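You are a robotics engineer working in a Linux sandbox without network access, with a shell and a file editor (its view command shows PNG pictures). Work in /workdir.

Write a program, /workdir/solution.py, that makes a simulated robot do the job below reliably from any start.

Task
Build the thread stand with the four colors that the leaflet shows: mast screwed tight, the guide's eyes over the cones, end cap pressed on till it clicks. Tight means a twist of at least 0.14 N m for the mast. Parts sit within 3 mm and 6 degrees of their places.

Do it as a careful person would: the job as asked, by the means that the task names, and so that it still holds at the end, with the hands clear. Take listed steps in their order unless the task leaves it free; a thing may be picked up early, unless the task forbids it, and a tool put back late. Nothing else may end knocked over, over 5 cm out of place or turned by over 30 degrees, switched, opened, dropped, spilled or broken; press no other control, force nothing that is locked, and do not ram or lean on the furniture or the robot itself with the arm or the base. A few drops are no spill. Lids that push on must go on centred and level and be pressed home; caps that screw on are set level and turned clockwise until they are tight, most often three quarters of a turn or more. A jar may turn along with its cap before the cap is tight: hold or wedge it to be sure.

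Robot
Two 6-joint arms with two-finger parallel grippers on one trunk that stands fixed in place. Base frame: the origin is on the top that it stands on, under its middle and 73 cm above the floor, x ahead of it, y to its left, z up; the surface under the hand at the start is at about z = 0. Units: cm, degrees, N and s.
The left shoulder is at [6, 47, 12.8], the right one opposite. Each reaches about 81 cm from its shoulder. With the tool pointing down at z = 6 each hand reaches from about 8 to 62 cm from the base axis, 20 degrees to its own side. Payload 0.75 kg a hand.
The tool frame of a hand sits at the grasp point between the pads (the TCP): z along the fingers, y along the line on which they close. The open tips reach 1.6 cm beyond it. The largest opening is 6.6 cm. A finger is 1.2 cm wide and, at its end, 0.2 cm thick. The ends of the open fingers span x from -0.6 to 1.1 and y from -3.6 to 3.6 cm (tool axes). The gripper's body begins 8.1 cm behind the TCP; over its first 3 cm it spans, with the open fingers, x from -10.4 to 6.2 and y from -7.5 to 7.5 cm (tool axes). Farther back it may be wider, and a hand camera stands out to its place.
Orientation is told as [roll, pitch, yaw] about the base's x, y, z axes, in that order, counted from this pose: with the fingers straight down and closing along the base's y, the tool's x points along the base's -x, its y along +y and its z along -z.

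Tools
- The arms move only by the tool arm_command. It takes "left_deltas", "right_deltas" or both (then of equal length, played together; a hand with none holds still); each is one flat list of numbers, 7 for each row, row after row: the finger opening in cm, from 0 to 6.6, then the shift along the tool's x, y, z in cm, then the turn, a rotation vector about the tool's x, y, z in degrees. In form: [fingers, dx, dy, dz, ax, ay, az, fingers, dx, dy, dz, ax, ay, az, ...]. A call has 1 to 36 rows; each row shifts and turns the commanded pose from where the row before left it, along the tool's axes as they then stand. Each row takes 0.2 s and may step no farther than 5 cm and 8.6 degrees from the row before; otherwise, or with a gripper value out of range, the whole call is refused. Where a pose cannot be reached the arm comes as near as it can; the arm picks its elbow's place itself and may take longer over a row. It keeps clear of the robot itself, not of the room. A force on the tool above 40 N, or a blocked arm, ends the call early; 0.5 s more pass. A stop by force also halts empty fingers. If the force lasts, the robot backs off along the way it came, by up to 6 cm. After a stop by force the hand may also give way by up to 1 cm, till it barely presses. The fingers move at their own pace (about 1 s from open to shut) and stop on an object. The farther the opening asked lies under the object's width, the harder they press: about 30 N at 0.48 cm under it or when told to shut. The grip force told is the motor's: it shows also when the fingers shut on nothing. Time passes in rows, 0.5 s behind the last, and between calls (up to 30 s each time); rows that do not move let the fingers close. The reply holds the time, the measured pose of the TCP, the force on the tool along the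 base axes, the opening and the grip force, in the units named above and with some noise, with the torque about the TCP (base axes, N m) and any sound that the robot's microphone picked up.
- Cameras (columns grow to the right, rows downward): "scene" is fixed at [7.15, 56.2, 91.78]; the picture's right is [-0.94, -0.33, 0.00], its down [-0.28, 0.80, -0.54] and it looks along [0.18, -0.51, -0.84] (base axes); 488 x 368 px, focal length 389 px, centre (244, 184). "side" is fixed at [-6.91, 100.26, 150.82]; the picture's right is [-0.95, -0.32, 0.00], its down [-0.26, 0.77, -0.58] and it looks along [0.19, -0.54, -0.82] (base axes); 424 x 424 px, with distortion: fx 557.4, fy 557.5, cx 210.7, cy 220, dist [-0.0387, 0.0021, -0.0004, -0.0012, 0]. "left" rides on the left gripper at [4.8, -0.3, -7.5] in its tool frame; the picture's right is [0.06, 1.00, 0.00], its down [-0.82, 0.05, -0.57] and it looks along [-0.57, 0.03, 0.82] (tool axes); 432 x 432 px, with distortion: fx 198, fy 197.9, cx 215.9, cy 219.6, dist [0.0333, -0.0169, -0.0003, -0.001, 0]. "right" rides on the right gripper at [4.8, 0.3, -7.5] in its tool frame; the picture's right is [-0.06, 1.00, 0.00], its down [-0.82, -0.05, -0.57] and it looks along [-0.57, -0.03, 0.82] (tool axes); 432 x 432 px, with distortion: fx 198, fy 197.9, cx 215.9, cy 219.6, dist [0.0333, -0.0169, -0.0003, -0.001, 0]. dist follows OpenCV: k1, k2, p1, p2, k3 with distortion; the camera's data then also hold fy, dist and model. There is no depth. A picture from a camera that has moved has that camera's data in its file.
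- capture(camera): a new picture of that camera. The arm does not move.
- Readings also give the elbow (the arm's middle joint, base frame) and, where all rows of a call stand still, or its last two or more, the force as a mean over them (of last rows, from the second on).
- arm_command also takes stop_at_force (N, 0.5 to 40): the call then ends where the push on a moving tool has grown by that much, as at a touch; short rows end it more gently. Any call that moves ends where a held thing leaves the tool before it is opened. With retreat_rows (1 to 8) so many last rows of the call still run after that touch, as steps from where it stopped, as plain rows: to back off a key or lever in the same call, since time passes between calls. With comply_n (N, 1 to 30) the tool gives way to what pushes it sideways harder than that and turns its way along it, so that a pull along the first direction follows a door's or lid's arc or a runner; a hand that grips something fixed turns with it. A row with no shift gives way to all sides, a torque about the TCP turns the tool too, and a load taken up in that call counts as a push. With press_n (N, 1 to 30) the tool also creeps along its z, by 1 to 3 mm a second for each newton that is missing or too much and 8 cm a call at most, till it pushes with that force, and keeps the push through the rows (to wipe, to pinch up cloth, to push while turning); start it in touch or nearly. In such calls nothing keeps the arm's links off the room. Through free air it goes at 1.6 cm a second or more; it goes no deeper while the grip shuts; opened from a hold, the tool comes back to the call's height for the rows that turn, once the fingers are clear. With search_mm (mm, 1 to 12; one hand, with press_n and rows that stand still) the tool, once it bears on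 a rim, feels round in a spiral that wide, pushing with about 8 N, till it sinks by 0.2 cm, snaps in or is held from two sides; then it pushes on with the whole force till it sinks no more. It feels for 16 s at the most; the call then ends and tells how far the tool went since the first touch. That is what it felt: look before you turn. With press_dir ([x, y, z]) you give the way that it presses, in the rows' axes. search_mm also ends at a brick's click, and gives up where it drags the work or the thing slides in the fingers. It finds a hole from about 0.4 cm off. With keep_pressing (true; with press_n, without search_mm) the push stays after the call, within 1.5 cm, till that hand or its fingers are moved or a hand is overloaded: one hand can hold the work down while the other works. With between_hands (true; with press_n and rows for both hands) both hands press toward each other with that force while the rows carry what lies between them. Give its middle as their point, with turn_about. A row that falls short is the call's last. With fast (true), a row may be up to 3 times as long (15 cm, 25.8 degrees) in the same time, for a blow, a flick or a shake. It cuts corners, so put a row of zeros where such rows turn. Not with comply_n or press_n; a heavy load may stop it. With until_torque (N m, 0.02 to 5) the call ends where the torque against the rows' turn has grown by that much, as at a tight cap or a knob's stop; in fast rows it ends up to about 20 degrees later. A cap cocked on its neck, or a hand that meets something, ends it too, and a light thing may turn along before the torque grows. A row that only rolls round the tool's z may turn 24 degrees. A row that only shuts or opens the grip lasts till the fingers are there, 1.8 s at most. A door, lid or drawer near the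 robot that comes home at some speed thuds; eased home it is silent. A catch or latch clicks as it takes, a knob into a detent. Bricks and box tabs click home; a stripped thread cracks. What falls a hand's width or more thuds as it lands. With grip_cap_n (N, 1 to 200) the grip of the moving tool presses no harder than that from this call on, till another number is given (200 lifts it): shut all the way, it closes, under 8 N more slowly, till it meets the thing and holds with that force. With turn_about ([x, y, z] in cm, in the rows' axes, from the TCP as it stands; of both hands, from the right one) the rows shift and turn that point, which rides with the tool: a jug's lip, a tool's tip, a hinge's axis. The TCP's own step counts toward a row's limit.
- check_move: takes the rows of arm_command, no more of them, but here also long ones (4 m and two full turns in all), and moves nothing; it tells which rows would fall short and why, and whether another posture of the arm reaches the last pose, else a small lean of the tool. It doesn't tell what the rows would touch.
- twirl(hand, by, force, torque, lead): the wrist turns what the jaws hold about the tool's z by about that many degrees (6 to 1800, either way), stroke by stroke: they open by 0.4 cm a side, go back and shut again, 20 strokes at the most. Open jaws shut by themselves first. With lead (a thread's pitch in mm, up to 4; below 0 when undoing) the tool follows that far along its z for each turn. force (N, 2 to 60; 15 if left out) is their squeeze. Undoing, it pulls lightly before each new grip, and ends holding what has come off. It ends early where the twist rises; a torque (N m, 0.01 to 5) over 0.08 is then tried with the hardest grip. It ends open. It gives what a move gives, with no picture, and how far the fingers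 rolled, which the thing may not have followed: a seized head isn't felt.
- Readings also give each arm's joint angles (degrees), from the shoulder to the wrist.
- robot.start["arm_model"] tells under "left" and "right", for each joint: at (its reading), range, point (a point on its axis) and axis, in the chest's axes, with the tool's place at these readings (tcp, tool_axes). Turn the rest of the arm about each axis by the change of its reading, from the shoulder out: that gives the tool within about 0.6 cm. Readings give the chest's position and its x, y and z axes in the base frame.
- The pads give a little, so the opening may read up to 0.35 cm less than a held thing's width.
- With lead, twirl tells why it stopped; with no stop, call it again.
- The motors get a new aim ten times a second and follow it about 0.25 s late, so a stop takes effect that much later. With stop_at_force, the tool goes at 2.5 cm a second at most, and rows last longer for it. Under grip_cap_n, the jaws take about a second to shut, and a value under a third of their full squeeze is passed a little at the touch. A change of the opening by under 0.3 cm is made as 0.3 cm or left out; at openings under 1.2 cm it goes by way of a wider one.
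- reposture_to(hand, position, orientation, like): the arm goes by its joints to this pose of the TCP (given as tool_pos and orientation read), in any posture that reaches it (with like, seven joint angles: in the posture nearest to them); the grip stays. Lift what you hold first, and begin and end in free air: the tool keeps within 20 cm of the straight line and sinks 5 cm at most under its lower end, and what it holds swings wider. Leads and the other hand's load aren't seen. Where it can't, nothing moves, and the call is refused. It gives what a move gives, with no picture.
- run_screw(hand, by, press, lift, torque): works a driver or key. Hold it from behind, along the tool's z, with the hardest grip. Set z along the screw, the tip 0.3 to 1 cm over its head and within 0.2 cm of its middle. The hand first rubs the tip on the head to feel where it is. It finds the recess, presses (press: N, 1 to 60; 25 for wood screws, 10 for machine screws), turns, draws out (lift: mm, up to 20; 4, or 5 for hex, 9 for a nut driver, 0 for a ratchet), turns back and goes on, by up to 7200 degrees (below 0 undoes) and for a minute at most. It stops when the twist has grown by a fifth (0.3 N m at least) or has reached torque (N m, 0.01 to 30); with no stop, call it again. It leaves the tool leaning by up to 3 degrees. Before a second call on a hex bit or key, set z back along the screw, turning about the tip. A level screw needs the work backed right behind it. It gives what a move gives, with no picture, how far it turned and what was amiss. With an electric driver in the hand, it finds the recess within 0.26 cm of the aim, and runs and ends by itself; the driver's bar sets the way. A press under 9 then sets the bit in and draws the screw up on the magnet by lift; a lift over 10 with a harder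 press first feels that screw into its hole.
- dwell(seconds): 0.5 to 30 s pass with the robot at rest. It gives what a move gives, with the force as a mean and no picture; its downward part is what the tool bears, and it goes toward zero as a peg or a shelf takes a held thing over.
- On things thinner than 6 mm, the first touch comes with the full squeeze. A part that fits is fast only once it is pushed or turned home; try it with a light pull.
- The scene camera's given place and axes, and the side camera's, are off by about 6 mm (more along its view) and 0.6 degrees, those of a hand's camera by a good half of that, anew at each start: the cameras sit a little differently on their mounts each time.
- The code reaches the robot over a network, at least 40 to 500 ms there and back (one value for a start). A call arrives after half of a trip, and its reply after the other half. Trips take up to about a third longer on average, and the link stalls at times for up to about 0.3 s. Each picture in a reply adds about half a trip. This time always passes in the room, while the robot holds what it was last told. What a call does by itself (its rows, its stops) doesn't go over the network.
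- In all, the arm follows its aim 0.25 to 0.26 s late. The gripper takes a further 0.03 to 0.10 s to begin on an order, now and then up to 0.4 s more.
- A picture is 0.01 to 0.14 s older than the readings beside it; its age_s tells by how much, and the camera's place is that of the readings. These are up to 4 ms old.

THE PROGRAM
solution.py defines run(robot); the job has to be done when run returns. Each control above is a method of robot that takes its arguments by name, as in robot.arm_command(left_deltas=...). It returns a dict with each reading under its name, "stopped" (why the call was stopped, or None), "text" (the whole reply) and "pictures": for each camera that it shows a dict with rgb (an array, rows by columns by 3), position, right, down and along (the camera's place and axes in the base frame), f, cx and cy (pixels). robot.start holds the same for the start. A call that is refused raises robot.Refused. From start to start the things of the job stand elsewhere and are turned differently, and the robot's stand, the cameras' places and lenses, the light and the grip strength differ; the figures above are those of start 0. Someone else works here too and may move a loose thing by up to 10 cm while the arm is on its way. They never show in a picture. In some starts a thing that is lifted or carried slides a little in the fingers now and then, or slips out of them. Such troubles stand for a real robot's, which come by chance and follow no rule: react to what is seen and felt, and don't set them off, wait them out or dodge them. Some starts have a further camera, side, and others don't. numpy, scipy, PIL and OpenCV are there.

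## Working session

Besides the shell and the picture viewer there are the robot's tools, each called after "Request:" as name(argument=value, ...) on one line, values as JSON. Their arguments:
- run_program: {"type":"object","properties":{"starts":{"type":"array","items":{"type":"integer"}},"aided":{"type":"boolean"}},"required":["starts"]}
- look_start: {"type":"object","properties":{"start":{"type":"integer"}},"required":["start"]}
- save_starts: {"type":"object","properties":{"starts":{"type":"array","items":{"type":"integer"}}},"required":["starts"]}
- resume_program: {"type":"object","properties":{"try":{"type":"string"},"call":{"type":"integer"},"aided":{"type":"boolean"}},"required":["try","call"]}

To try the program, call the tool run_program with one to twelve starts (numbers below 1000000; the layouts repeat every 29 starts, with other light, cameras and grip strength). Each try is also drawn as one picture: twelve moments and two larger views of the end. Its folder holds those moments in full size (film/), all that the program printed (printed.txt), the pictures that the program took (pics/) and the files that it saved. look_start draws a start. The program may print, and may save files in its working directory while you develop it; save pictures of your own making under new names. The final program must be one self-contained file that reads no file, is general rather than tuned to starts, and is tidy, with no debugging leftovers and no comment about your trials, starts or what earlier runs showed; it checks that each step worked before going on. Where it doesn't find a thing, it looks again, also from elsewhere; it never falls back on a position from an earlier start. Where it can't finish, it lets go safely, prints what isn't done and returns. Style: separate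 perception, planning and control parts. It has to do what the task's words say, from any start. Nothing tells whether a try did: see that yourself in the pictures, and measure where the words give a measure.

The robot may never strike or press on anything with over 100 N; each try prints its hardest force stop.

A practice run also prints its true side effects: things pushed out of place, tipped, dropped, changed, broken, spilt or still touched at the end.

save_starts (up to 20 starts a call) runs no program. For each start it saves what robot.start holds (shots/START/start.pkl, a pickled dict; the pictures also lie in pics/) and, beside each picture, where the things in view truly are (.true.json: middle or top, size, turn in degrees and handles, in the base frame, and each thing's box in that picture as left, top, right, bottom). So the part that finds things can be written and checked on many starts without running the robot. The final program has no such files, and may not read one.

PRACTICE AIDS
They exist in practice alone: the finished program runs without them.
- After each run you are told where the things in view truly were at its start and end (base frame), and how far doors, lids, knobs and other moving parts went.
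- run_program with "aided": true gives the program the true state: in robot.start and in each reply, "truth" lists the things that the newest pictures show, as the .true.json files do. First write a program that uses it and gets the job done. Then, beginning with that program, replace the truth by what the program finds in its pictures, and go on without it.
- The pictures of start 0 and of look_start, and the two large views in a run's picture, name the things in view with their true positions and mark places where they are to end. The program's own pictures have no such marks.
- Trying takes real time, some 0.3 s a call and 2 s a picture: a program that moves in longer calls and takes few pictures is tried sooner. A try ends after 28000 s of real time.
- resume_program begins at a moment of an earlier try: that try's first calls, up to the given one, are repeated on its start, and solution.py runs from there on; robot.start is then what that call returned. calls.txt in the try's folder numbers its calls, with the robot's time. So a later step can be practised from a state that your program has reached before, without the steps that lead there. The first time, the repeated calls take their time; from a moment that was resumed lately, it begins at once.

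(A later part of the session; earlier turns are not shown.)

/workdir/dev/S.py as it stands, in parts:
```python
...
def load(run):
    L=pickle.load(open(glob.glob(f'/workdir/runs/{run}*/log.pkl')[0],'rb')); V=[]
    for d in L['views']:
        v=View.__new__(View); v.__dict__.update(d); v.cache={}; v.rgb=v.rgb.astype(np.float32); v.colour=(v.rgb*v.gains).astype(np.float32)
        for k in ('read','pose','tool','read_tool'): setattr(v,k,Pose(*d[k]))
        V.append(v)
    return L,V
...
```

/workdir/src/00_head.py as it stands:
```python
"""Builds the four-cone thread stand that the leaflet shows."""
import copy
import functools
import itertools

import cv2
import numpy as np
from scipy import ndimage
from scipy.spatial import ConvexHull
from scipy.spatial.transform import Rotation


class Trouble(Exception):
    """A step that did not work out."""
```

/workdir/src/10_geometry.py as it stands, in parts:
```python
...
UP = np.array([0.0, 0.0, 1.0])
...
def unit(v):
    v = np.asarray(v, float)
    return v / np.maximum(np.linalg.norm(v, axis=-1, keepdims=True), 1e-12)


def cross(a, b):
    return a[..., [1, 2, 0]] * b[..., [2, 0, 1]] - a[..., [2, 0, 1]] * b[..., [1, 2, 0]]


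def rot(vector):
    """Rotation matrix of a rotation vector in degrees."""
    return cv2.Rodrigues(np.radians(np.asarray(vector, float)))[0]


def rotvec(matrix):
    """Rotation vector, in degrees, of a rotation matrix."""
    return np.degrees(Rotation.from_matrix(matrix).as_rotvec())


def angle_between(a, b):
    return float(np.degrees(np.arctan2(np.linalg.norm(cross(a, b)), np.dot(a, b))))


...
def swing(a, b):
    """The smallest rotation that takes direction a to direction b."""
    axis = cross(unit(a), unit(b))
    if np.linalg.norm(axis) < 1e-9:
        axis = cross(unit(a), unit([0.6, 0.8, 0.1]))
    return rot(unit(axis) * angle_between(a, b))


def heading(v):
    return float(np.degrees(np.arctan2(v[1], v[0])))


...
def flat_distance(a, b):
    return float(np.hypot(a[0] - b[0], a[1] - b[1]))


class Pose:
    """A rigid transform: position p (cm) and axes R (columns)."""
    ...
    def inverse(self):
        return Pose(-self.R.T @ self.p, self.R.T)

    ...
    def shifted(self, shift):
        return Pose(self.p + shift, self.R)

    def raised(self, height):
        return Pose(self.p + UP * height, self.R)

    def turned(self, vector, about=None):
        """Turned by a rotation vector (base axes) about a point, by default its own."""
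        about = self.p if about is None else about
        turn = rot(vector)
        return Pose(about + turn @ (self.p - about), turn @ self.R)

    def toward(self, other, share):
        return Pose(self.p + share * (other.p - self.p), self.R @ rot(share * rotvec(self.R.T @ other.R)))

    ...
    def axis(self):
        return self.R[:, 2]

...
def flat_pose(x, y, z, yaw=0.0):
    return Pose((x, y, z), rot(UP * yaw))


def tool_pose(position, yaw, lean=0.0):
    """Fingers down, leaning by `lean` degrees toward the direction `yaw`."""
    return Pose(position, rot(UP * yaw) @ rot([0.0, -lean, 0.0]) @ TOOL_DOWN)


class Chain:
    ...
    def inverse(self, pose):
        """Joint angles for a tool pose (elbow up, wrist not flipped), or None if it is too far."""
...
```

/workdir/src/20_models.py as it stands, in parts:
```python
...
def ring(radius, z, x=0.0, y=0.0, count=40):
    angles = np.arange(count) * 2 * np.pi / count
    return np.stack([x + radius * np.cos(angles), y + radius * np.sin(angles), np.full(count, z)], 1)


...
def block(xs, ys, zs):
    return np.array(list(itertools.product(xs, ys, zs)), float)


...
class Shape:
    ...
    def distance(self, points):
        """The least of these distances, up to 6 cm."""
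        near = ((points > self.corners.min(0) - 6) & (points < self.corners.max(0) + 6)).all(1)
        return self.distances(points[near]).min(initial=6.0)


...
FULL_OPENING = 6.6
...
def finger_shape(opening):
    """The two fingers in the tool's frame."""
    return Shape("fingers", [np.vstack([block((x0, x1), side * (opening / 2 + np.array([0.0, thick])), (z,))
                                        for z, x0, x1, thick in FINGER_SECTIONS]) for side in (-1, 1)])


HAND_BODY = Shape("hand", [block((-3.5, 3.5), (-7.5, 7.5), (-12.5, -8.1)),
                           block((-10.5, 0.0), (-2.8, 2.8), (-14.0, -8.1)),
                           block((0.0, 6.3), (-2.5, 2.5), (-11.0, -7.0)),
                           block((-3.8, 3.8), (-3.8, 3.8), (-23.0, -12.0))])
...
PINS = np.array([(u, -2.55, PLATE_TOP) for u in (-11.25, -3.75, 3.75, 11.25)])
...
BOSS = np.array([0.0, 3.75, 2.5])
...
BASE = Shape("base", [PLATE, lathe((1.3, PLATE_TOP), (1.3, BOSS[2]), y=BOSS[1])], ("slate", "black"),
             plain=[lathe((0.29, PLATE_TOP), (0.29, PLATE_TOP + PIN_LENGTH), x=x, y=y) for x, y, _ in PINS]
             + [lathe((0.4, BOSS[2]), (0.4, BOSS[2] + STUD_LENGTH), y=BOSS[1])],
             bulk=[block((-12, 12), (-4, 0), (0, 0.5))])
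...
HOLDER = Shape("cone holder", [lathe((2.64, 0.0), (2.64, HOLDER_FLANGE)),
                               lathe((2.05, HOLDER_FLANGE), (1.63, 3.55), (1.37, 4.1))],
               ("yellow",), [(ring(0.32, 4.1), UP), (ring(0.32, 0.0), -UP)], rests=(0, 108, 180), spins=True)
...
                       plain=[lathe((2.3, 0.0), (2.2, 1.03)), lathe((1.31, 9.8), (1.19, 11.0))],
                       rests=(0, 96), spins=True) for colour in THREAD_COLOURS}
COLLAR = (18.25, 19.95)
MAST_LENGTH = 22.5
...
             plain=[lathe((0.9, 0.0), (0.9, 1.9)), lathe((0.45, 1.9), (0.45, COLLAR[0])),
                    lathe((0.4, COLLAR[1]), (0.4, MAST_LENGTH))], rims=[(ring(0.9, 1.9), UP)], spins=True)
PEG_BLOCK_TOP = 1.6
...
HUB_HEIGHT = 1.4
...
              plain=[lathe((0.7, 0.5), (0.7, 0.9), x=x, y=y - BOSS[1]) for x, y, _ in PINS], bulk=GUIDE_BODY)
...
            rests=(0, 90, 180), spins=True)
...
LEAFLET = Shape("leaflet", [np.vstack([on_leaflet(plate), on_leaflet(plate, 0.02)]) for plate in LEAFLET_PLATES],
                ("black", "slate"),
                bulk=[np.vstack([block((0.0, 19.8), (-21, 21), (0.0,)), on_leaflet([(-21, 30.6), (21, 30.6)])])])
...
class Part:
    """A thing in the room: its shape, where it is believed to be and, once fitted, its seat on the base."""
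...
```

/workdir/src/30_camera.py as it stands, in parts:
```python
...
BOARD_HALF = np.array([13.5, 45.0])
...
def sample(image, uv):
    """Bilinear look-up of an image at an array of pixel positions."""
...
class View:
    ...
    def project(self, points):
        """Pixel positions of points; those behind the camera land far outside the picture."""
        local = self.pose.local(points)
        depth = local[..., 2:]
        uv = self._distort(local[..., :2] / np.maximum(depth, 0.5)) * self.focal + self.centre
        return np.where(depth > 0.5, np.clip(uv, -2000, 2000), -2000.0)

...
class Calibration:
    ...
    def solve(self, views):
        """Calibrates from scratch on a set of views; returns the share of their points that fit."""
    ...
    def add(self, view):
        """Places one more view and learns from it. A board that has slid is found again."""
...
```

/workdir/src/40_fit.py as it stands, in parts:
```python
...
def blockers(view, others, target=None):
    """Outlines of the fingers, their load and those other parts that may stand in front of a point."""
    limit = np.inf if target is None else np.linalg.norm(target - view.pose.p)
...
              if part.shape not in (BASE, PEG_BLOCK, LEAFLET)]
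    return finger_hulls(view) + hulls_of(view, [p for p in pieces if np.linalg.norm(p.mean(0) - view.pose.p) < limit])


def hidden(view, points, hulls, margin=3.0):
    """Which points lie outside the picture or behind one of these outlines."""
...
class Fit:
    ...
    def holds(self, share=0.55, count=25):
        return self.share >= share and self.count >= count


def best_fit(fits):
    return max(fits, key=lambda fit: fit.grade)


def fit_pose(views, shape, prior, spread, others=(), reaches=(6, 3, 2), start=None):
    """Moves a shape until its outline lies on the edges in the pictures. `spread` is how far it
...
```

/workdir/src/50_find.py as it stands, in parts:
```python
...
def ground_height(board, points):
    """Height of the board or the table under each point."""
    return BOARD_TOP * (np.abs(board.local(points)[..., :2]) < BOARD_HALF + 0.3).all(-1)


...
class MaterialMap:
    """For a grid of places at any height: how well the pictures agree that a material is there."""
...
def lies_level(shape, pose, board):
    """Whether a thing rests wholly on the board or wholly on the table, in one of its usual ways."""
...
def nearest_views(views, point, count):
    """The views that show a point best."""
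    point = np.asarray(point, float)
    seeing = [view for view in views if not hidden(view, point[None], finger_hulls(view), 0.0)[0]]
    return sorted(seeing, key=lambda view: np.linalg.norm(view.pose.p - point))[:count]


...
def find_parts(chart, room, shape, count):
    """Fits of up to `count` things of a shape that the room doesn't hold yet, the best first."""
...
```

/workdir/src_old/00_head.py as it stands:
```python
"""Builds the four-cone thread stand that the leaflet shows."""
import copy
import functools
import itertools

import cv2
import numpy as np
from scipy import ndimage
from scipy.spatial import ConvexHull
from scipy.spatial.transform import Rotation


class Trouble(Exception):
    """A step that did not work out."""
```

```bash
cd /workdir && ls src src_old && grep -n "Shape(" src/20_models.py | cut -c1-140 && grep -n "carried" src/*.py && sed -n 50,82p runs/015_start9/note.txt | cut -c1-190 | grep -v "cone stand base" && cat runs/016_start9/note.txt | cut -c1-190 | head -22
```

```text
src:
00_head.py
10_geometry.py
20_models.py
30_camera.py
40_fit.py
50_find.py
60_plan.py
70_control.py

src_old:
00_head.py
10_geometry.py
20_models.py
30_camera.py
40_fit.py
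50_find.py
60_plan.py
70_control.py
79:    return Shape("fingers", [np.vstack([block((x0, x1), side * (opening / 2 + np.array([0.0, thick])), (z,))
83:HAND_BODY = Shape("hand", [block((-3.5, 3.5), (-7.5, 7.5), (-12.5, -8.1)),
95:BASE = Shape("base", [PLATE, lathe((1.3, PLATE_TOP), (1.3, BOSS[2]), y=BOSS[1])], ("slate", "black"),
101:HOLDER = Shape("cone holder", [lathe((2.64, 0.0), (2.64, HOLDER_FLANGE)),
106:CONES = {colour: Shape(colour + " cone", [lathe((2.8, 1.03), (1.86, 9.8))], (colour,), [(ring(0.69, 11.0), UP)],
112:MAST = Shape("mast", [lathe((1.25, COLLAR[0]), (1.25, COLLAR[1]))], ("black", "slate"),
117:PEG_BLOCK = Shape("peg block", [top_face(PEG_BLOCK_BODY)], ("beige",), bulk=[PEG_BLOCK_BODY])
122:GUIDE = Shape("thread guide", [top_face(piece) for piece in GUIDE_BODY], ("white",), [(ring(0.41, HUB_HEIGHT), UP)],
126:CAP = Shape("end cap", [lathe((1.1, 0.0), (1.1, 1.65), (0.75, 1.86), (0.2, CAP_HEIGHT))], ("black", "slate"),
140:LEAFLET = Shape("leaflet", [np.vstack([on_leaflet(plate), on_leaflet(plate, 0.02)]) for plate in LEAFLET_PLATES],
src/30_camera.py:83:        self.carried, self.cache = [], {}
src/40_fit.py:39:    pieces = [part.pose(piece) for part in [*others, *view.carried] for piece in part.shape.solids
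tight 85.0 87.93 [0.12 0.29 0.29]
   truth {'name': 'mast', 'centre': [33.5, 7.1, 15.0], 'yaw': -167.0, 'tilt': 0, 'foot_top_z': [3.7, 26.2]}
  #84 130.9s   l n4 [34.19, 8.08, 24.09] [0.8, -0.5, 29.5] F[3.9, -4.6, 2.0] T[0.18, 0.29, 0.35] g2.50/33 
tight 80.0 83.63 [0.18 0.29 0.35]
   truth {'name': 'mast', 'centre': [33.5, 7.1, 15.0], 'yaw': -167.0, 'tilt': 0, 'foot_top_z': [3.7, 26.2]}
  #86 132.6s   l n4 [34.21, 8.08, 24.17] [0.9, -0.4, 24.1] F[-2.3, 3.7, -1.7] T[-0.11, 0.0, 0.31] g2.47/33 
tight 75.0 78.21 [-0.11  0.    0.31]
   truth {'name': 'mast', 'centre': [33.4, 7.1, 15.0], 'yaw': -167.0, 'tilt': 0, 'foot_top_z': [3.7, 26.3]}
  #88 134.4s   l n4 [34.3, 8.09, 24.14] [0.7, -0.2, 19.0] F[2.5, -3.5, 0.7] T[0.07, 0.15, 0.26] g2.50/33 
tight 70.0 72.99 [0.07 0.15 0.26]
   truth {'name': 'mast', 'centre': [33.4, 7.1, 15.0], 'yaw': -167.0, 'tilt': 0, 'foot_top_z': [3.7, 26.3]}
  #90 136.2s   l n4 [34.36, 8.07, 24.15] [0.6, -0.3, 14.6] F[3.1, -4.4, -0.2] T[0.11, 0.14, 0.39] g2.50/33 
tight 65.0 68.56 [0.11 0.14 0.39]
   truth {'name': 'mast', 'centre': [33.4, 7.1, 15.0], 'yaw': -167.0, 'tilt': 0, 'foot_top_z': [3.8, 26.3]}
  #92 138.0s   l n4 [34.45, 8.07, 24.13] [0.5, -0.5, 9.9] F[9.5, -12.4, 6.1] T[0.16, 0.22, 0.43] g2.47/33 
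tight 60.0 63.8 [0.16 0.22 0.43]
   truth {'name': 'mast', 'centre': [33.4, 7.1, 15.0], 'yaw': -167.0, 'tilt': 0, 'foot_top_z': [3.8, 26.3]}
  #94 139.8s   l n4 [34.41, 7.99, 24.22] [0.3, -0.3, 4.2] F[4.2, -6.2, 0.7] T[-0.14, -0.03, 0.32] g2.47/33 
tight 55.0 58.16 [-0.14 -0.03  0.32]
   truth {'name': 'mast', 'centre': [33.3, 7.1, 15.1], 'yaw': -167.0, 'tilt': 1, 'foot_top_z': [3.8, 26.4]}
  #96 141.6s   l n4 [34.49, 7.93, 24.2] [0.2, -0.5, -0.4] F[13.3, -17.2, 10.7] T[0.18, 0.24, 0.41] g2.47/33 
tight 50.0 53.54 [0.18 0.24 0.41]
   truth {'name': 'mast', 'centre': [33.3, 7.1, 15.1], 'yaw': -167.0, 'tilt': 1, 'foot_top_z': [3.8, 26.4]}
  #98 143.3s   l n4 [34.37, 7.82, 24.3] [0.1, -0.7, -6.4] F[6.0, -8.3, 2.3] T[-0.07, -0.18, 0.28] g2.39/33 
tight 45.0 47.74 [-0.07 -0.18  0.28]
  #76 122.1s dwell {'seconds': 0.5} 
  #77 123.4s   l n2 [33.99, 8.19, 24.05] [0.9, -1.0, 61.6] F[2.4, -1.8, 1.9] T[0.12, 0.12, -0.04] g4.24/0 
  #78 124.6s   l n2 [33.85, 7.73, 23.26] [2.4, -0.6, 61.8] F[-6.7, 8.8, -5.0] T[-0.12, -0.13, -0.04] g4.24/0 
  #79 126.2s  {'grip_cap_n': 200} l n3 [33.84, 7.72, 23.26] [2.4, -0.5, 61.8] F[-5.2, 5.2, 0.6] T[-0.1, -0.05, 0.01] g2.47/33 
  #80 127.3s   l n2 [33.84, 7.74, 23.26] [2.5, -0.6, 61.8] F[-6.8, 8.7, -8.5] T[-0.34, -0.3, -0.01] g2.47/33 
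  #81 128.8s   l n4 [33.84, 7.73, 23.25] [2.5, -0.4, 58.3] F[1.7, -3.6, 4.8] T[0.23, 0.04, 0.21] g2.47/33 
tight 111.35 112.84 [0.23 0.04 0.21]
   truth {'name': 'mast', 'centre': [33.5, 7.0, 15.0], 'yaw': -158.0, 'tilt': 0, 'foot_top_z': [3.7, 26.2]}
  #83 130.6s   l n4 [33.84, 7.74, 23.25] [2.5, -0.2, 53.6] F[2.9, -4.8, 4.4] T[0.17, 0.28, 0.26] g2.47/33 
tight 106.35 108.13 [0.17 0.28 0.26]
   truth {'name': 'mast', 'centre': [33.5, 7.1, 15.0], 'yaw': -163.0, 'tilt': 0, 'foot_top_z': [3.7, 26.2]}
  #85 132.4s   l n4 [33.85, 7.73, 23.25] [2.5, 0.1, 49.3] F[1.4, -3.3, 3.5] T[0.16, 0.23, 0.36] g2.47/33 
tight 101.35 103.81 [0.16 0.23 0.36]
   truth {'name': 'mast', 'centre': [33.6, 7.1, 15.0], 'yaw': -167.0, 'tilt': 0, 'foot_top_z': [3.7, 26.2]}
  #87 133.8s   l n2 [33.85, 7.73, 23.25] [2.5, 0.1, 49.3] F[3.0, -4.7, 5.3] T[0.23, 0.25, 0.0] g2.47/33 
  #88 135.3s   l n2 [33.8, 7.77, 23.37] [2.6, 0.0, 49.3] F[-5.7, 8.1, -5.0] T[-0.13, -0.05, 0.0] g4.99/0 
cannot lift
fit mast [3] p[33.88  6.52  3.74] t0.2/-161 y-90.4 moved [-0.1  -0.06  0.02] 0.9 103
   truth {'name': 'mast', 'centre': [33.5, 7.1, 15.0], 'yaw': -167.0, 'tilt': 0, 'foot_top_z': [3.7, 26.2]}
  #90 138.4s   r n8 [24.75, -17.7, 28.49] [7.2, -10.1, 55.3] F[0.4, 0.8, -3.3] T[0.16, -0.05, 0.02] g6.60/0 
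go miss [-0.15 -0.07  0.17] plan 1.59s [0.13 0.6  0.45 0.15 0.26 0.14]
MARK tight 90
```

```bash
cd /workdir && cat > src/55_room.py <<'E'
# ======================================================================================
# Perception: keeping track of the room
# ======================================================================================
INVENTORY = {LEAFLET: 1, BASE: 1, PEG_BLOCK: 1, MAST: 1,
             **{CONES[colour]: 1 for colour in ("red", "beige", "blue", "black", "white")},
             HOLDER: 4, GUIDE: 1, CAP: 1}
WIDE_SEARCH = (12, 8, 5, 3, 2)


def fit_load(view, load):
    """Finds a held part in the hand's picture; it may have slid or pivoted between the pads."""
    prior, pads = view.tool @ load.pose, view.tool([0, 0, 0.5])
    spread = (3, 3, 0.01, 1, 1, 0.3) if load.shape is MAST else (3, 3, 3, 0.3, 0.3, 0.3)
    starts = [prior] + [prior.turned(turn, pads) for turn in ring(1.0, 0.0, count=4) if load.shape is MAST]
    fit = best_fit(fit_pose([view], load.shape, prior, spread, start=start) for start in starts)
    if not fit.holds(0.75):
        pivots = np.arange(-12, 13, 2 if load.shape is MAST else 6)
        starts = [prior.turned(view.tool.R[:, 1] * pivot, pads).shifted(-UP * sink) for pivot in pivots for sink in (0, 0.5)]
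        wide = best_fit(fit_pose([view], load.shape, start, spread, reaches=(8, 5, 3, 2)) for start in starts)
        fit = wide if wide.grade > fit.grade + 0.08 else fit
    if fit.holds(0.45):
        load.pose = view.tool.inverse() @ fit.pose
    view.carried = [Part(load.shape, view.tool @ load.pose)]
    return fit


class Room:
    """The board and the parts that lie about or are fitted to the base."""

    def __init__(self, calibration):
        self.calibration, self.parts = calibration, []
        self.feet = [chain.shoulder for chain in calibration.chains.values()]

    @property
    def board(self):
        return self.calibration.board

    def all(self, shape):
        return [part for part in self.parts if part.shape is shape]

    def one(self, shape):
        for part in self.all(shape):
            return part
        raise Trouble(f"the {shape.name} is not in sight")

    def others(self, part):
        return [other for other in self.parts if other is not part]

    def place(self, part, pose):
        part.pose = pose
        base = self.one(BASE)
        if part.seat:
            part.seat = base.pose.inverse() @ pose
        for other in self.parts:
            if other.seat:
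                other.pose = base.pose @ other.seat

    def refit(self, part, views):
        """Follows a part in new views, first taking it that it rests as it did; tells whether it is there."""
        def attempt(spread, reaches):
            return fit_pose(views, part.shape, part.pose, spread, self.others(part), reaches)

        level = lies_level(part.shape, part.pose, self.board)
        tilt, height = (0.05, 0.03) if level else (0.2, 0.1) if part.shape is BASE else (1.0, 0.2)
        yaw = 0.05 if part.shape.spins and part.pose.tilt < 3 else 5
        fit = attempt((tilt, tilt, yaw, 1, 1, height), (6, 3, 2))
        if not fit.holds(0.8):
            tilt = 3 if part.shape in (BASE, MAST) else 6
            wide = attempt((tilt, tilt, 2 * yaw, 1.5, 1.5, 0.5), WIDE_SEARCH)
            fit = wide if wide.grade > fit.grade + 0.1 else fit
        if fit.holds():
            self.place(part, fit.pose)
        return fit.holds()

    def check(self, view):
        """Raises Trouble if a loose part that should show in a view is gone."""
        for part in self.parts:
            if part.seat or part.doubted or part.shape in (LEAFLET, MAST) or np.linalg.norm(part.middle - view.pose.p) > 32:
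                continue
            points = part.pose(part.shape.skin)
            seen = ~hidden(view, points, blockers(view, self.others(part), part.middle))
            if seen.mean() > 0.6 and sample(view.share(*part.shape.materials), view.project(points[seen])).mean() < 0.12:
                part.doubted = True
                raise Trouble(f"a {part.shape.name} is no longer where it was")

    def _confirm(self, part, views):
        near = [view for view in nearest_views(views, part.middle, 7) if np.linalg.norm(view.pose.p - part.middle) < 50]
        return part.seat or part.shape is LEAFLET or len(near) < 2 or self.refit(part, near)

    def _find(self, chart, shape, count):
        if shape is not MAST:
            return find_parts(chart, self, shape, count)
        pegs = [block.pose.raised(PEG_BLOCK_TOP) for block in self.all(PEG_BLOCK)]
        fits = [fit_pose(nearest_views(chart.views, peg(UP * COLLAR[0]), 7), MAST, peg, (2, 2, 0.01, 0.1, 0.1, 0.05))
                for peg in pegs]
        return [fit for fit in fits if fit.holds()]

    def take_stock(self, views, held=()):
        """Keeps the parts that the views bear out and searches them for the rest."""
        self.parts = [part for part in self.parts if self._confirm(part, views)]
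        fitted = [part for part in self.parts if part.seat]
        middle = self.board.p[1]
        chart = MaterialMap(views, (8, middle - 62), (72, middle + 62))
        for shape, count in INVENTORY.items():
            missing = count - len(self.all(shape)) - held.count(shape)
            if missing > 0 and shape is BASE:
                self.parts = [part for part in self.parts if part not in fitted]
                self.parts += [Part(BASE, fit.pose) for fit in self._find(chart, BASE, 1)] + fitted
                self.place(self.one(BASE), self.one(BASE).pose)
            elif missing > 0:
                self.parts += [Part(shape, fit.pose) for fit in self._find(chart, shape, missing)]
E
cat > src/60_space.py <<'E'
# ======================================================================================
# Planning: postures and free paths
# ======================================================================================
EASY_POSTURE = np.array([[-150, 150], [-95, 64], [26, 170], [-130, 130], [14, 118], [-165, 165]])
BACK_OFF = 6.0


def segment_distance(points, a, b):
    along = np.clip((points - a) @ (b - a) / ((b - a) @ (b - a)), 0, 1)
    return np.linalg.norm(points - a - along[:, None] * (b - a), axis=1).min(initial=99.0)


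def strain(q):
    """How awkward a posture is: a stretched elbow and a twisted or straight wrist work badly."""
    return (max(0, 45 - q[2]) / 10) ** 2 + (q[3] / 45) ** 2 + (max(0, 30 - q[4]) / 8) ** 2 + (q[5] / 110) ** 2


def joint_distance(a, b):
    """About how far, in cm, the hand goes between two postures."""
    return np.abs((b - a) * [0.9, 0.9, 0.7, 0.35, 0.4, 0.25]).max(-1)


def joint_path(corners):
    steps = [np.linspace(a, b, int(joint_distance(a, b) / 1.2) + 2)[1:] for a, b in zip(corners, corners[1:])]
    return np.vstack([corners[0]] + steps)


class Space:
    """The room as one arm meets it, with what that arm carries."""

    def __init__(self, room, arm, opening, load=None, ignore=None, extra=()):
        self.arm, self.board, self.load, self.leaflets = arm, room.board, load, room.all(LEAFLET)
        clouds = [part.pose(part.shape.cloud) for part in room.others(ignore) if part.shape is not LEAFLET]
        self.obstacles = np.vstack([np.zeros((0, 3)), *extra, *clouds])
        self.tall = self.obstacles[self.obstacles[:, 2] > 9]
        self.fingers = finger_shape(round(opening, 1))

    def posture(self, pose):
        """Joint angles for a tool pose, or None where it isn't in easy reach."""
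        q = self.arm.solve(pose)
        if q is None or (q < EASY_POSTURE[:, 0]).any() or (q > EASY_POSTURE[:, 1]).any():
            return None
        return q

    def gap(self, q, low=False):
        """The least distance of arm and load from anything. If `low`, the fingers may skim what is under them."""
        tool, joints = self.arm.place(q)
        body, fingers = tool(HAND_BODY.corners), tool(self.fingers.corners)
        hand = np.vstack([body, fingers])
        local = tool.local(self.obstacles)
        skim = (fingers[:, 2] - ground_height(self.board, fingers)).min()
        beside = local[self.obstacles[:, 2] > fingers[:, 2].min() - 0.1] if low else local
        gaps = [HAND_BODY.distance(local), self.fingers.distance(beside) + 0.6 * low,
                (body[:, 2] - ground_height(self.board, body)).min(), 6.0 if low and skim > 0 else skim,
                np.maximum(hand[:, 0] - 7, np.minimum(np.abs(hand[:, 1]) - 12, 30 - hand[:, 2])).min(),
                flat_distance(tool.p, joints[1]) - 12, (72 - np.abs(hand[:, 1])).min(),
                segment_distance(self.tall, joints[3], joints[4]) - 4.5,
                segment_distance(self.tall, joints[2], joints[3]) - 3.5,
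                segment_distance(self.tall, joints[1], joints[2]) - 3.5]
        if self.load:
            pose = tool @ self.load.pose
            corners = pose(self.load.shape.corners[::4])
            hand = np.vstack([hand, corners])
            gaps += [self.load.shape.distance(pose.local(self.obstacles)),
                     (corners[:, 2] - ground_height(self.board, corners)).min()]
        return min(gaps + [LEAFLET.distance(leaflet.pose.local(hand)) - 0.5 for leaflet in self.leaflets])

    def backed(self, pose, distance=BACK_OFF):
        """A tool pose drawn back along the fingers, leaning outward as far as it takes to reach it; or None."""
        back = pose @ Pose((0, 0, -distance))
        outward = cross(unit((pose.p - self.arm.chain.shoulder) * [1, 1, 0]), UP)
        options = (back.turned(outward * lean) for lean in range(0, 21, 4))
        return next((option for option in options if self.posture(option) is not None), None)

    def best(self, options, rise, limit=np.inf):
        """Of (cost, tool pose) options to work at and `rise` (a vector) above, the least awkward: (cost, pose)."""
        rated = []
        for cost, pose in options:
            top = self.posture(pose.shifted(rise))
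            q = None if top is None else self.posture(pose)
            if q is not None:
                rated.append((cost + max(strain(q), strain(top)), pose, q, top))
        best = (limit, None)
        for cost, pose, q, top in sorted(rated, key=lambda option: option[0]):
            if cost >= best[0]:
                break
            gap = self.gap(q, low=True)
            back = self.backed(pose) if gap > 0.8 else None
            if back:
                gap = min([gap] + [self.gap(way, low=True) for way in (top, (q + top) / 2, self.posture(back))])
                if gap > 0.8 and cost + max(0, 3 - gap) ** 2 < best[0]:
                    best = (cost + max(0, 3 - gap) ** 2, pose)
        return best if best[1] else (np.inf, None)

    def line(self, start, goal):
        """Postures along a straight line between two tool poses."""
        count = int(max(np.linalg.norm(goal.p - start.p), np.linalg.norm(rotvec(start.R.T @ goal.R)) / 4) / 1.5) + 2
        path = [self.arm.solve(start.toward(goal, share)) for share in np.linspace(0, 1, count)]
        if any(q is None for q in path):
            raise Trouble("a place is out of reach")
        return np.array(path)

    def _lifted(self, q, height):
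        """This posture with the hand raised, and drawn in toward the shoulder as far as needed."""
        pose = self.arm.place(q)[0]
        inward = unit((self.arm.chain.shoulder - pose.p) * [1, 1, 0])
        options = (self.posture(pose.raised(height).shifted(inward * back)) for back in range(0, 18, 3))
        return next((found for found in options if found is not None), None)

    def _waypoints(self, start, goal):
        """Postures over both ends and scattered about the way between them."""
        found = [self._lifted(end, height) for end in (start, goal) for height in (4, 8, 13, 19, 26)]
        chance = np.random.default_rng(0)
        for share in np.linspace(0, 1, 90):
            pose = self.arm.place(start + share * (goal - start))[0]
            if self.load is not None and self.load.shape in (MAST, GUIDE):
                pose = Pose(pose.p, swing((pose @ self.load.pose).axis, UP) @ pose.R)
            found.append(self.posture(pose.shifted(chance.uniform((-18, -18, -2), (18, 18, 14)))))
        return [q for q in found if q is not None]

    def route(self, start, goal, clearance):
        """A short path between two postures that keeps a clearance, less only near its ends; or None."""
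        ends = [min(clearance, self.gap(q)) - 0.15 for q in (start, goal)]

        def clear(q):
            ramps = (end + 0.08 * clearance * joint_distance(at, q) for end, at in zip(ends, (start, goal)))
            return self.gap(q) >= min(clearance, *ramps)

        def free(a, b):
            return all(clear(q) for q in np.random.default_rng(0).permutation(joint_path([a, b])))

        if free(start, goal):
            return joint_path([start, goal])
        nodes = np.array([start, goal] + [q for q in self._waypoints(start, goal) if clear(q)])
        lengths, checked = joint_distance(nodes[:, None], nodes[None]) + 6.0, set()
        while True:
            before, order = dijkstra(lengths, indices=1, return_predecessors=True)[1], [0]
            if before[0] < 0:
                return None
            while order[-1] != 1:
                order.append(before[order[-1]])
            for a, b in zip(order, order[1:]):
                if (a, b) not in checked and not free(nodes[a], nodes[b]):
                    lengths[a, b] = lengths[b, a] = 0
                    break
                checked.add((a, b))
            else:
                return joint_path(nodes[order])
E
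cat > src/65_plan.py <<'E'
# ======================================================================================
# Planning: steps, holds and relays
# ======================================================================================
LIFT = 4.0
HOVER = 1.5
RELAY_COST = 6.0


class Hold:
    """The tool's pose on a part, the part's width between the pads, and how little it is liked."""

    def __init__(self, pose, width, cost=0.0):
        self.pose, self.width = pose, width
        self.lean = angle_between(pose.axis, -UP)
        self.cost = cost + (self.lean / 15) ** 2
        self.wide, self.loose = min(width + 2.1, FULL_OPENING), min(width + 1.4, FULL_OPENING)


def round_holds(height, width, leans, back=0.0, cost=0.0):
    return [Hold(tool_pose(UP * height, 0, lean) @ Pose((0, 0, -back)), width, cost) for lean in leans]


def flat_holds(x, y, yaws, width, cost=0.0):
    """Holds on a flat part, as low as the finger tips allow."""
    return [Hold(tool_pose((x, y, 0.25 + 1.6 * np.cos(lean) + 0.65 * abs(np.sin(lean))), yaw, np.degrees(lean)), width, cost)
            for yaw in yaws for lean in np.radians(range(-40, 41, 10))]


class Handling:
    """How a sort of part is held and fitted. It meets its pin `entry` above its seat, in a hold that leans
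    by `lean` at most. Set down tipped by up to `slack`, it rights itself; with None it can't be set down."""

    def __init__(self, holds, entry, lean, slack):
        self.holds, self.entry, self.lean, self.slack = holds, entry, lean, slack


HANDLING = {
    HOLDER: Handling(round_holds(2.4, 3.8, (0, 10, 20, 30, 40), 0.2) + round_holds(2.0, 3.9, (-60, 60)), 6.2, 43, 22),
    MAST: Handling(round_holds(19.6, 2.5, (0, 8, 15, 22, 30)), 0.86, 36, None),
    GUIDE: Handling(flat_holds(0, -2.9, (90, -90), 1.2) + flat_holds(0, 0, (90, -90), 2.6, 3.0), 2.55, 50, 0),
    CAP: Handling(round_holds(1.0, 2.1, (0, 10, 20, 30), 1.05) + round_holds(1.0, 2.1, (-55, 55), 1.05), 1.15, 38, 22),
    **{cone: Handling(round_holds(8.0, 4.1, (0, 10, 20, 30, 40, 48)) + round_holds(6.5, 4.4, (-52, -44, 44, 52), cost=1.0),
                      5.75, 58, 8) for cone in CONES.values()},
}


class Step:
    """Fitting one part: its seat on the base, and the part that it goes onto."""

    def __init__(self, shape, place, support=BASE):
        self.shape, self.seat, self.support, self.handling = shape, Pose(place), support, HANDLING[shape]

    def accepts(self, base, pose):
        """Whether a part at this pose sits on the seat."""
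        at = (base @ self.seat).inverse() @ pose
        wobble = 0.06 * self.seat.p[2]
        return (np.hypot(*at.p[:2]) < 0.45 + wobble and -0.9 < at.p[2] < 0.45 and at.tilt < 9
                and (self.shape.spins or abs(at.yaw) < 2.5))


def assembly_steps(colours):
    """The leaflet's steps in their order. The mast's seat is the start of its thread."""
    collar = BOSS + UP * (MAST_SEATED + COLLAR[1])
    return ([Step(HOLDER, pin + UP * 0.1) for pin in PINS]
            + [Step(CONES[colour], pin + UP * 0.55) for colour, pin in zip(colours, PINS)]
            + [Step(MAST, BOSS + UP * MAST_STARTED), Step(GUIDE, collar, MAST), Step(CAP, collar + UP * HUB_HEIGHT, GUIDE)])


def look_alikes(shape, pose, count=24):
    """The poses in which a part looks just as in this one."""
    if not shape.spins:
        return [pose]
    plain = Pose(pose.p, rot(UP * heading(pose.axis)) @ rot([0, pose.tilt, 0]))
    return [plain @ flat_pose(0, 0, 0, 360 * k / count) for k in range(count)]


def cheapest(options):
    return min(options, key=lambda option: option[0], default=(np.inf,))


class Planner:
    """Finds the easiest way to bring a part to its seat: straight there, or by way of a free spot
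    on the board, where it changes hands or holds."""

    def __init__(self, room, arms, step):
        self.room, self.arms, self.step, self.shape = room, arms, step, step.shape
        self.seat = room.one(BASE).pose @ step.seat
        self.candidates = [part for part in room.all(self.shape) if not part.seat]
        self.lone = self.candidates[0] if len(self.candidates) == 1 else None
        self.space = functools.cache(lambda arm, opening, ignore: Space(room, arm, opening, ignore=ignore))
        self.fitting, self.from_spot = functools.cache(self._fitting), functools.cache(self._from_spot)

    def taking(self, arm, hold, pose, part, count=24, limit=np.inf):
        """(cost, tool pose) for picking a part up."""
        tools = [alike @ hold.pose for alike in look_alikes(self.shape, pose, count)]
        options = [((max(0, pose.tilt - 45) > 0) * (angle_between(tool.axis, -UP) / 25) ** 2, tool)
                   for tool in tools if abs(tool.R[2, 1]) < 0.4 and tool.axis[2] < -0.6]
        return self.space(arm, hold.wide, part).best(options, UP * LIFT, limit)

    def _fitting(self, arm, hold):
        """(cost, tool pose) for putting a held part on its seat."""
        if hold.lean > self.step.handling.lean:
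            return np.inf, None
        options = [(hold.cost, alike @ hold.pose) for alike in look_alikes(self.shape, self.seat)]
        return self.space(arm, hold.loose, self.lone).best(options, self.seat.axis * (self.step.handling.entry + HOVER))

    def setting(self, arm, hold, spot, limit):
        """(cost, tool pose) for setting a held part down on a spot, tipped if the hold leans far."""
        tipped = min(self.step.handling.slack, max(0, hold.lean - 36)) * np.sign(hold.pose.axis[0])
        pose = Pose(R=rot([0, tipped, 0]))
        tool = pose.raised(-pose(self.shape.corners)[:, 2].min()) @ hold.pose
        options = [(hold.cost / 4, alike @ tool) for alike in look_alikes(self.shape, spot, 12)]
        return self.space(arm, hold.loose, self.lone).best(options, UP * LIFT, limit)

    @functools.cached_property
    def spots(self):
        """Poses on the board with room all round, the nearest to the seat first."""
        if self.step.handling.slack is None:
            return []
        board, obstacles = self.room.board, self.space(self.arms[0], FULL_OPENING, self.lone).obstacles
        grid = itertools.product(np.linspace(-9, 9, 7), np.arange(-40, 41, 4), [0] if self.shape.spins else range(0, 360, 30))
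        poses = [board @ flat_pose(x, y, 0, yaw) for x, y, yaw in grid]
        poses = [pose for pose in poses if (np.abs(board.local(pose(self.shape.corners))[:, :2]) < BOARD_HALF - 1.5).all()
                 and self.shape.distance(pose.local(obstacles)) > 2.0]
        return sorted(poses, key=lambda pose: flat_distance(pose.p, self.seat.p))

    @functools.cached_property
    def finishes(self):
        """The arms and holds that can fit the part, the best first: (cost, arm, hold)."""
        options = [(self.fitting(arm, hold)[0], arm, hold) for arm in self.arms for hold in self.step.handling.holds]
        return sorted((option for option in options if option[0] < np.inf), key=lambda option: option[0])

    def _from_spot(self, spot):
        best = self.finishes[0][0] + 12
        for cost, arm, hold in self.finishes:
            if cost < best:
                best = min(best, cost + self.taking(arm, hold, spot, self.lone, 12, best - cost)[0])
        return best if best < self.finishes[0][0] + 12 else np.inf

    def relaying(self, arm, hold, limit):
        """(cost, tool pose) for setting a held part down so that it gets to its seat from there."""
        best = (np.inf, None)
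        floor = RELAY_COST + self.finishes[0][0] if self.finishes else np.inf
        for spot in self.spots if floor < limit else ():
            bound = min(limit, best[0] - 0.5) - floor
            cost, tool = self.setting(arm, hold, spot, bound) if bound > 0 else (np.inf, None)
            if tool:
                best = cheapest([best, (cost + RELAY_COST + self.from_spot(spot), tool)])
        return best

    def destination(self, arm, hold):
        """Where to take a held part: (tool pose, whether that is its seat)."""
        cost, tool = self.fitting(arm, hold)
        relay = self.relaying(arm, hold, cost - 1)
        if min(cost, relay[0]) == np.inf:
            raise Trouble(f"there is no way to bring the {self.shape.name} to its seat")
        return (relay[1], False) if relay[0] < cost - 1 else (tool, True)

    def grasp(self):
        """Which part to pick up and how: (part, arm, hold, tool pose)."""
        takes = [(*self.taking(arm, hold, part.pose, part), part, arm, hold)
                 for part in self.candidates for arm in self.arms for hold in self.step.handling.holds]
        takes = sorted((take for take in takes if take[1]), key=lambda take: take[0] + take[4].cost / 4)
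        best = cheapest((cost + self.fitting(arm, hold)[0], part, arm, hold, tool) for cost, tool, part, arm, hold in takes)
        tried = set()
        for cost, tool, part, arm, hold in takes:
            if (arm, hold) not in tried:
                tried.add((arm, hold))
                best = cheapest([best, (cost + self.relaying(arm, hold, best[0] - cost - 0.5)[0], part, arm, hold, tool)])
        if best[0] == np.inf:
            raise Trouble(f"there is no {self.shape.name} that can be brought to its seat")
        return best[1:]


def stroke(space, axis, hold):
    """The longest clockwise turn, in steps of 10 degrees, that a hand can make round the mast: tool poses."""
    tools = [axis @ flat_pose(0, 0, 0, -angle) @ hold for angle in range(0, 720, 10)]
    best, run, last = [], [], None
    for tool in tools:
        q = space.posture(tool)
        easy = q is not None and q[2] > 30 and abs(q[3]) < 50
        run = (run if last is not None and np.abs(q - last).max() < 30 else []) + [tool] if easy else []
        best, last = max(best, run, key=len), q if easy else None
    return best


def screwing_plan(room, arms, mast):
    """The arm and the hold that turn the mast best: (arm, hold)."""
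    options = []
    for arm, hold in itertools.product(arms, round_holds(19.6, 2.5, (0, 4, 8, 12, 16, 22, 30))):
        space = Space(room, arm, hold.wide, ignore=mast)
        tools = stroke(space, mast.pose, hold.pose)
        if len(tools) > 5 and space.backed(tools[len(tools) // 2]):
            worst = max(strain(space.posture(tool) * [1, 1, 1, 1, 1, 0]) for tool in tools)
            options.append((40 / len(tools) + hold.lean / 5 + worst, arm, hold))
    if not options:
        raise Trouble("no hand can turn the mast")
    return cheapest(options)[1:]


def side_views(space, point):
    """Up to three tool poses from which the hand's camera sees a point from close by and from different sides."""
    outward, found = heading(point - space.arm.chain.shoulder), []
    for side in (-70, 0, 70):
        tools = [tool_pose(point, outward + side + turn, lean) @ Pose((-1, 0, -back))
                 for turn in (-20, 0, 20) for lean in (10, 25, 40) for back in (8, 12)]
        options = [(strain(q) + abs(tool.tilt - 155) / 15 + np.linalg.norm(tool.p - point) / 4, tool)
                   for tool in tools for q in [space.posture(tool)] if q is not None and space.gap(q) > 2.5]
        found += cheapest(options)[1:]
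    return found
E
rm src/60_plan.py
python3 - <<'E'
p='/workdir/src/20_models.py'; s=open(p).read()
s=s.replace('''MAST_LENGTH = 22.5
''','''MAST_LENGTH = 22.5
MAST_STARTED, MAST_SEATED = 0.84, 0.3  # its foot over the boss, at the thread's start and end
''')
open(p,'w').write(s)
p='/workdir/src/00_head.py'; s=open(p).read()
s=s.replace("import copy\n","").replace("from scipy.spatial import ConvexHull","from scipy.sparse.csgraph import dijkstra\nfrom scipy.spatial import ConvexHull")
open(p,'w').write(s)
E
grep -n "copy\." src/*.py | head
```

```text
(no output)
```

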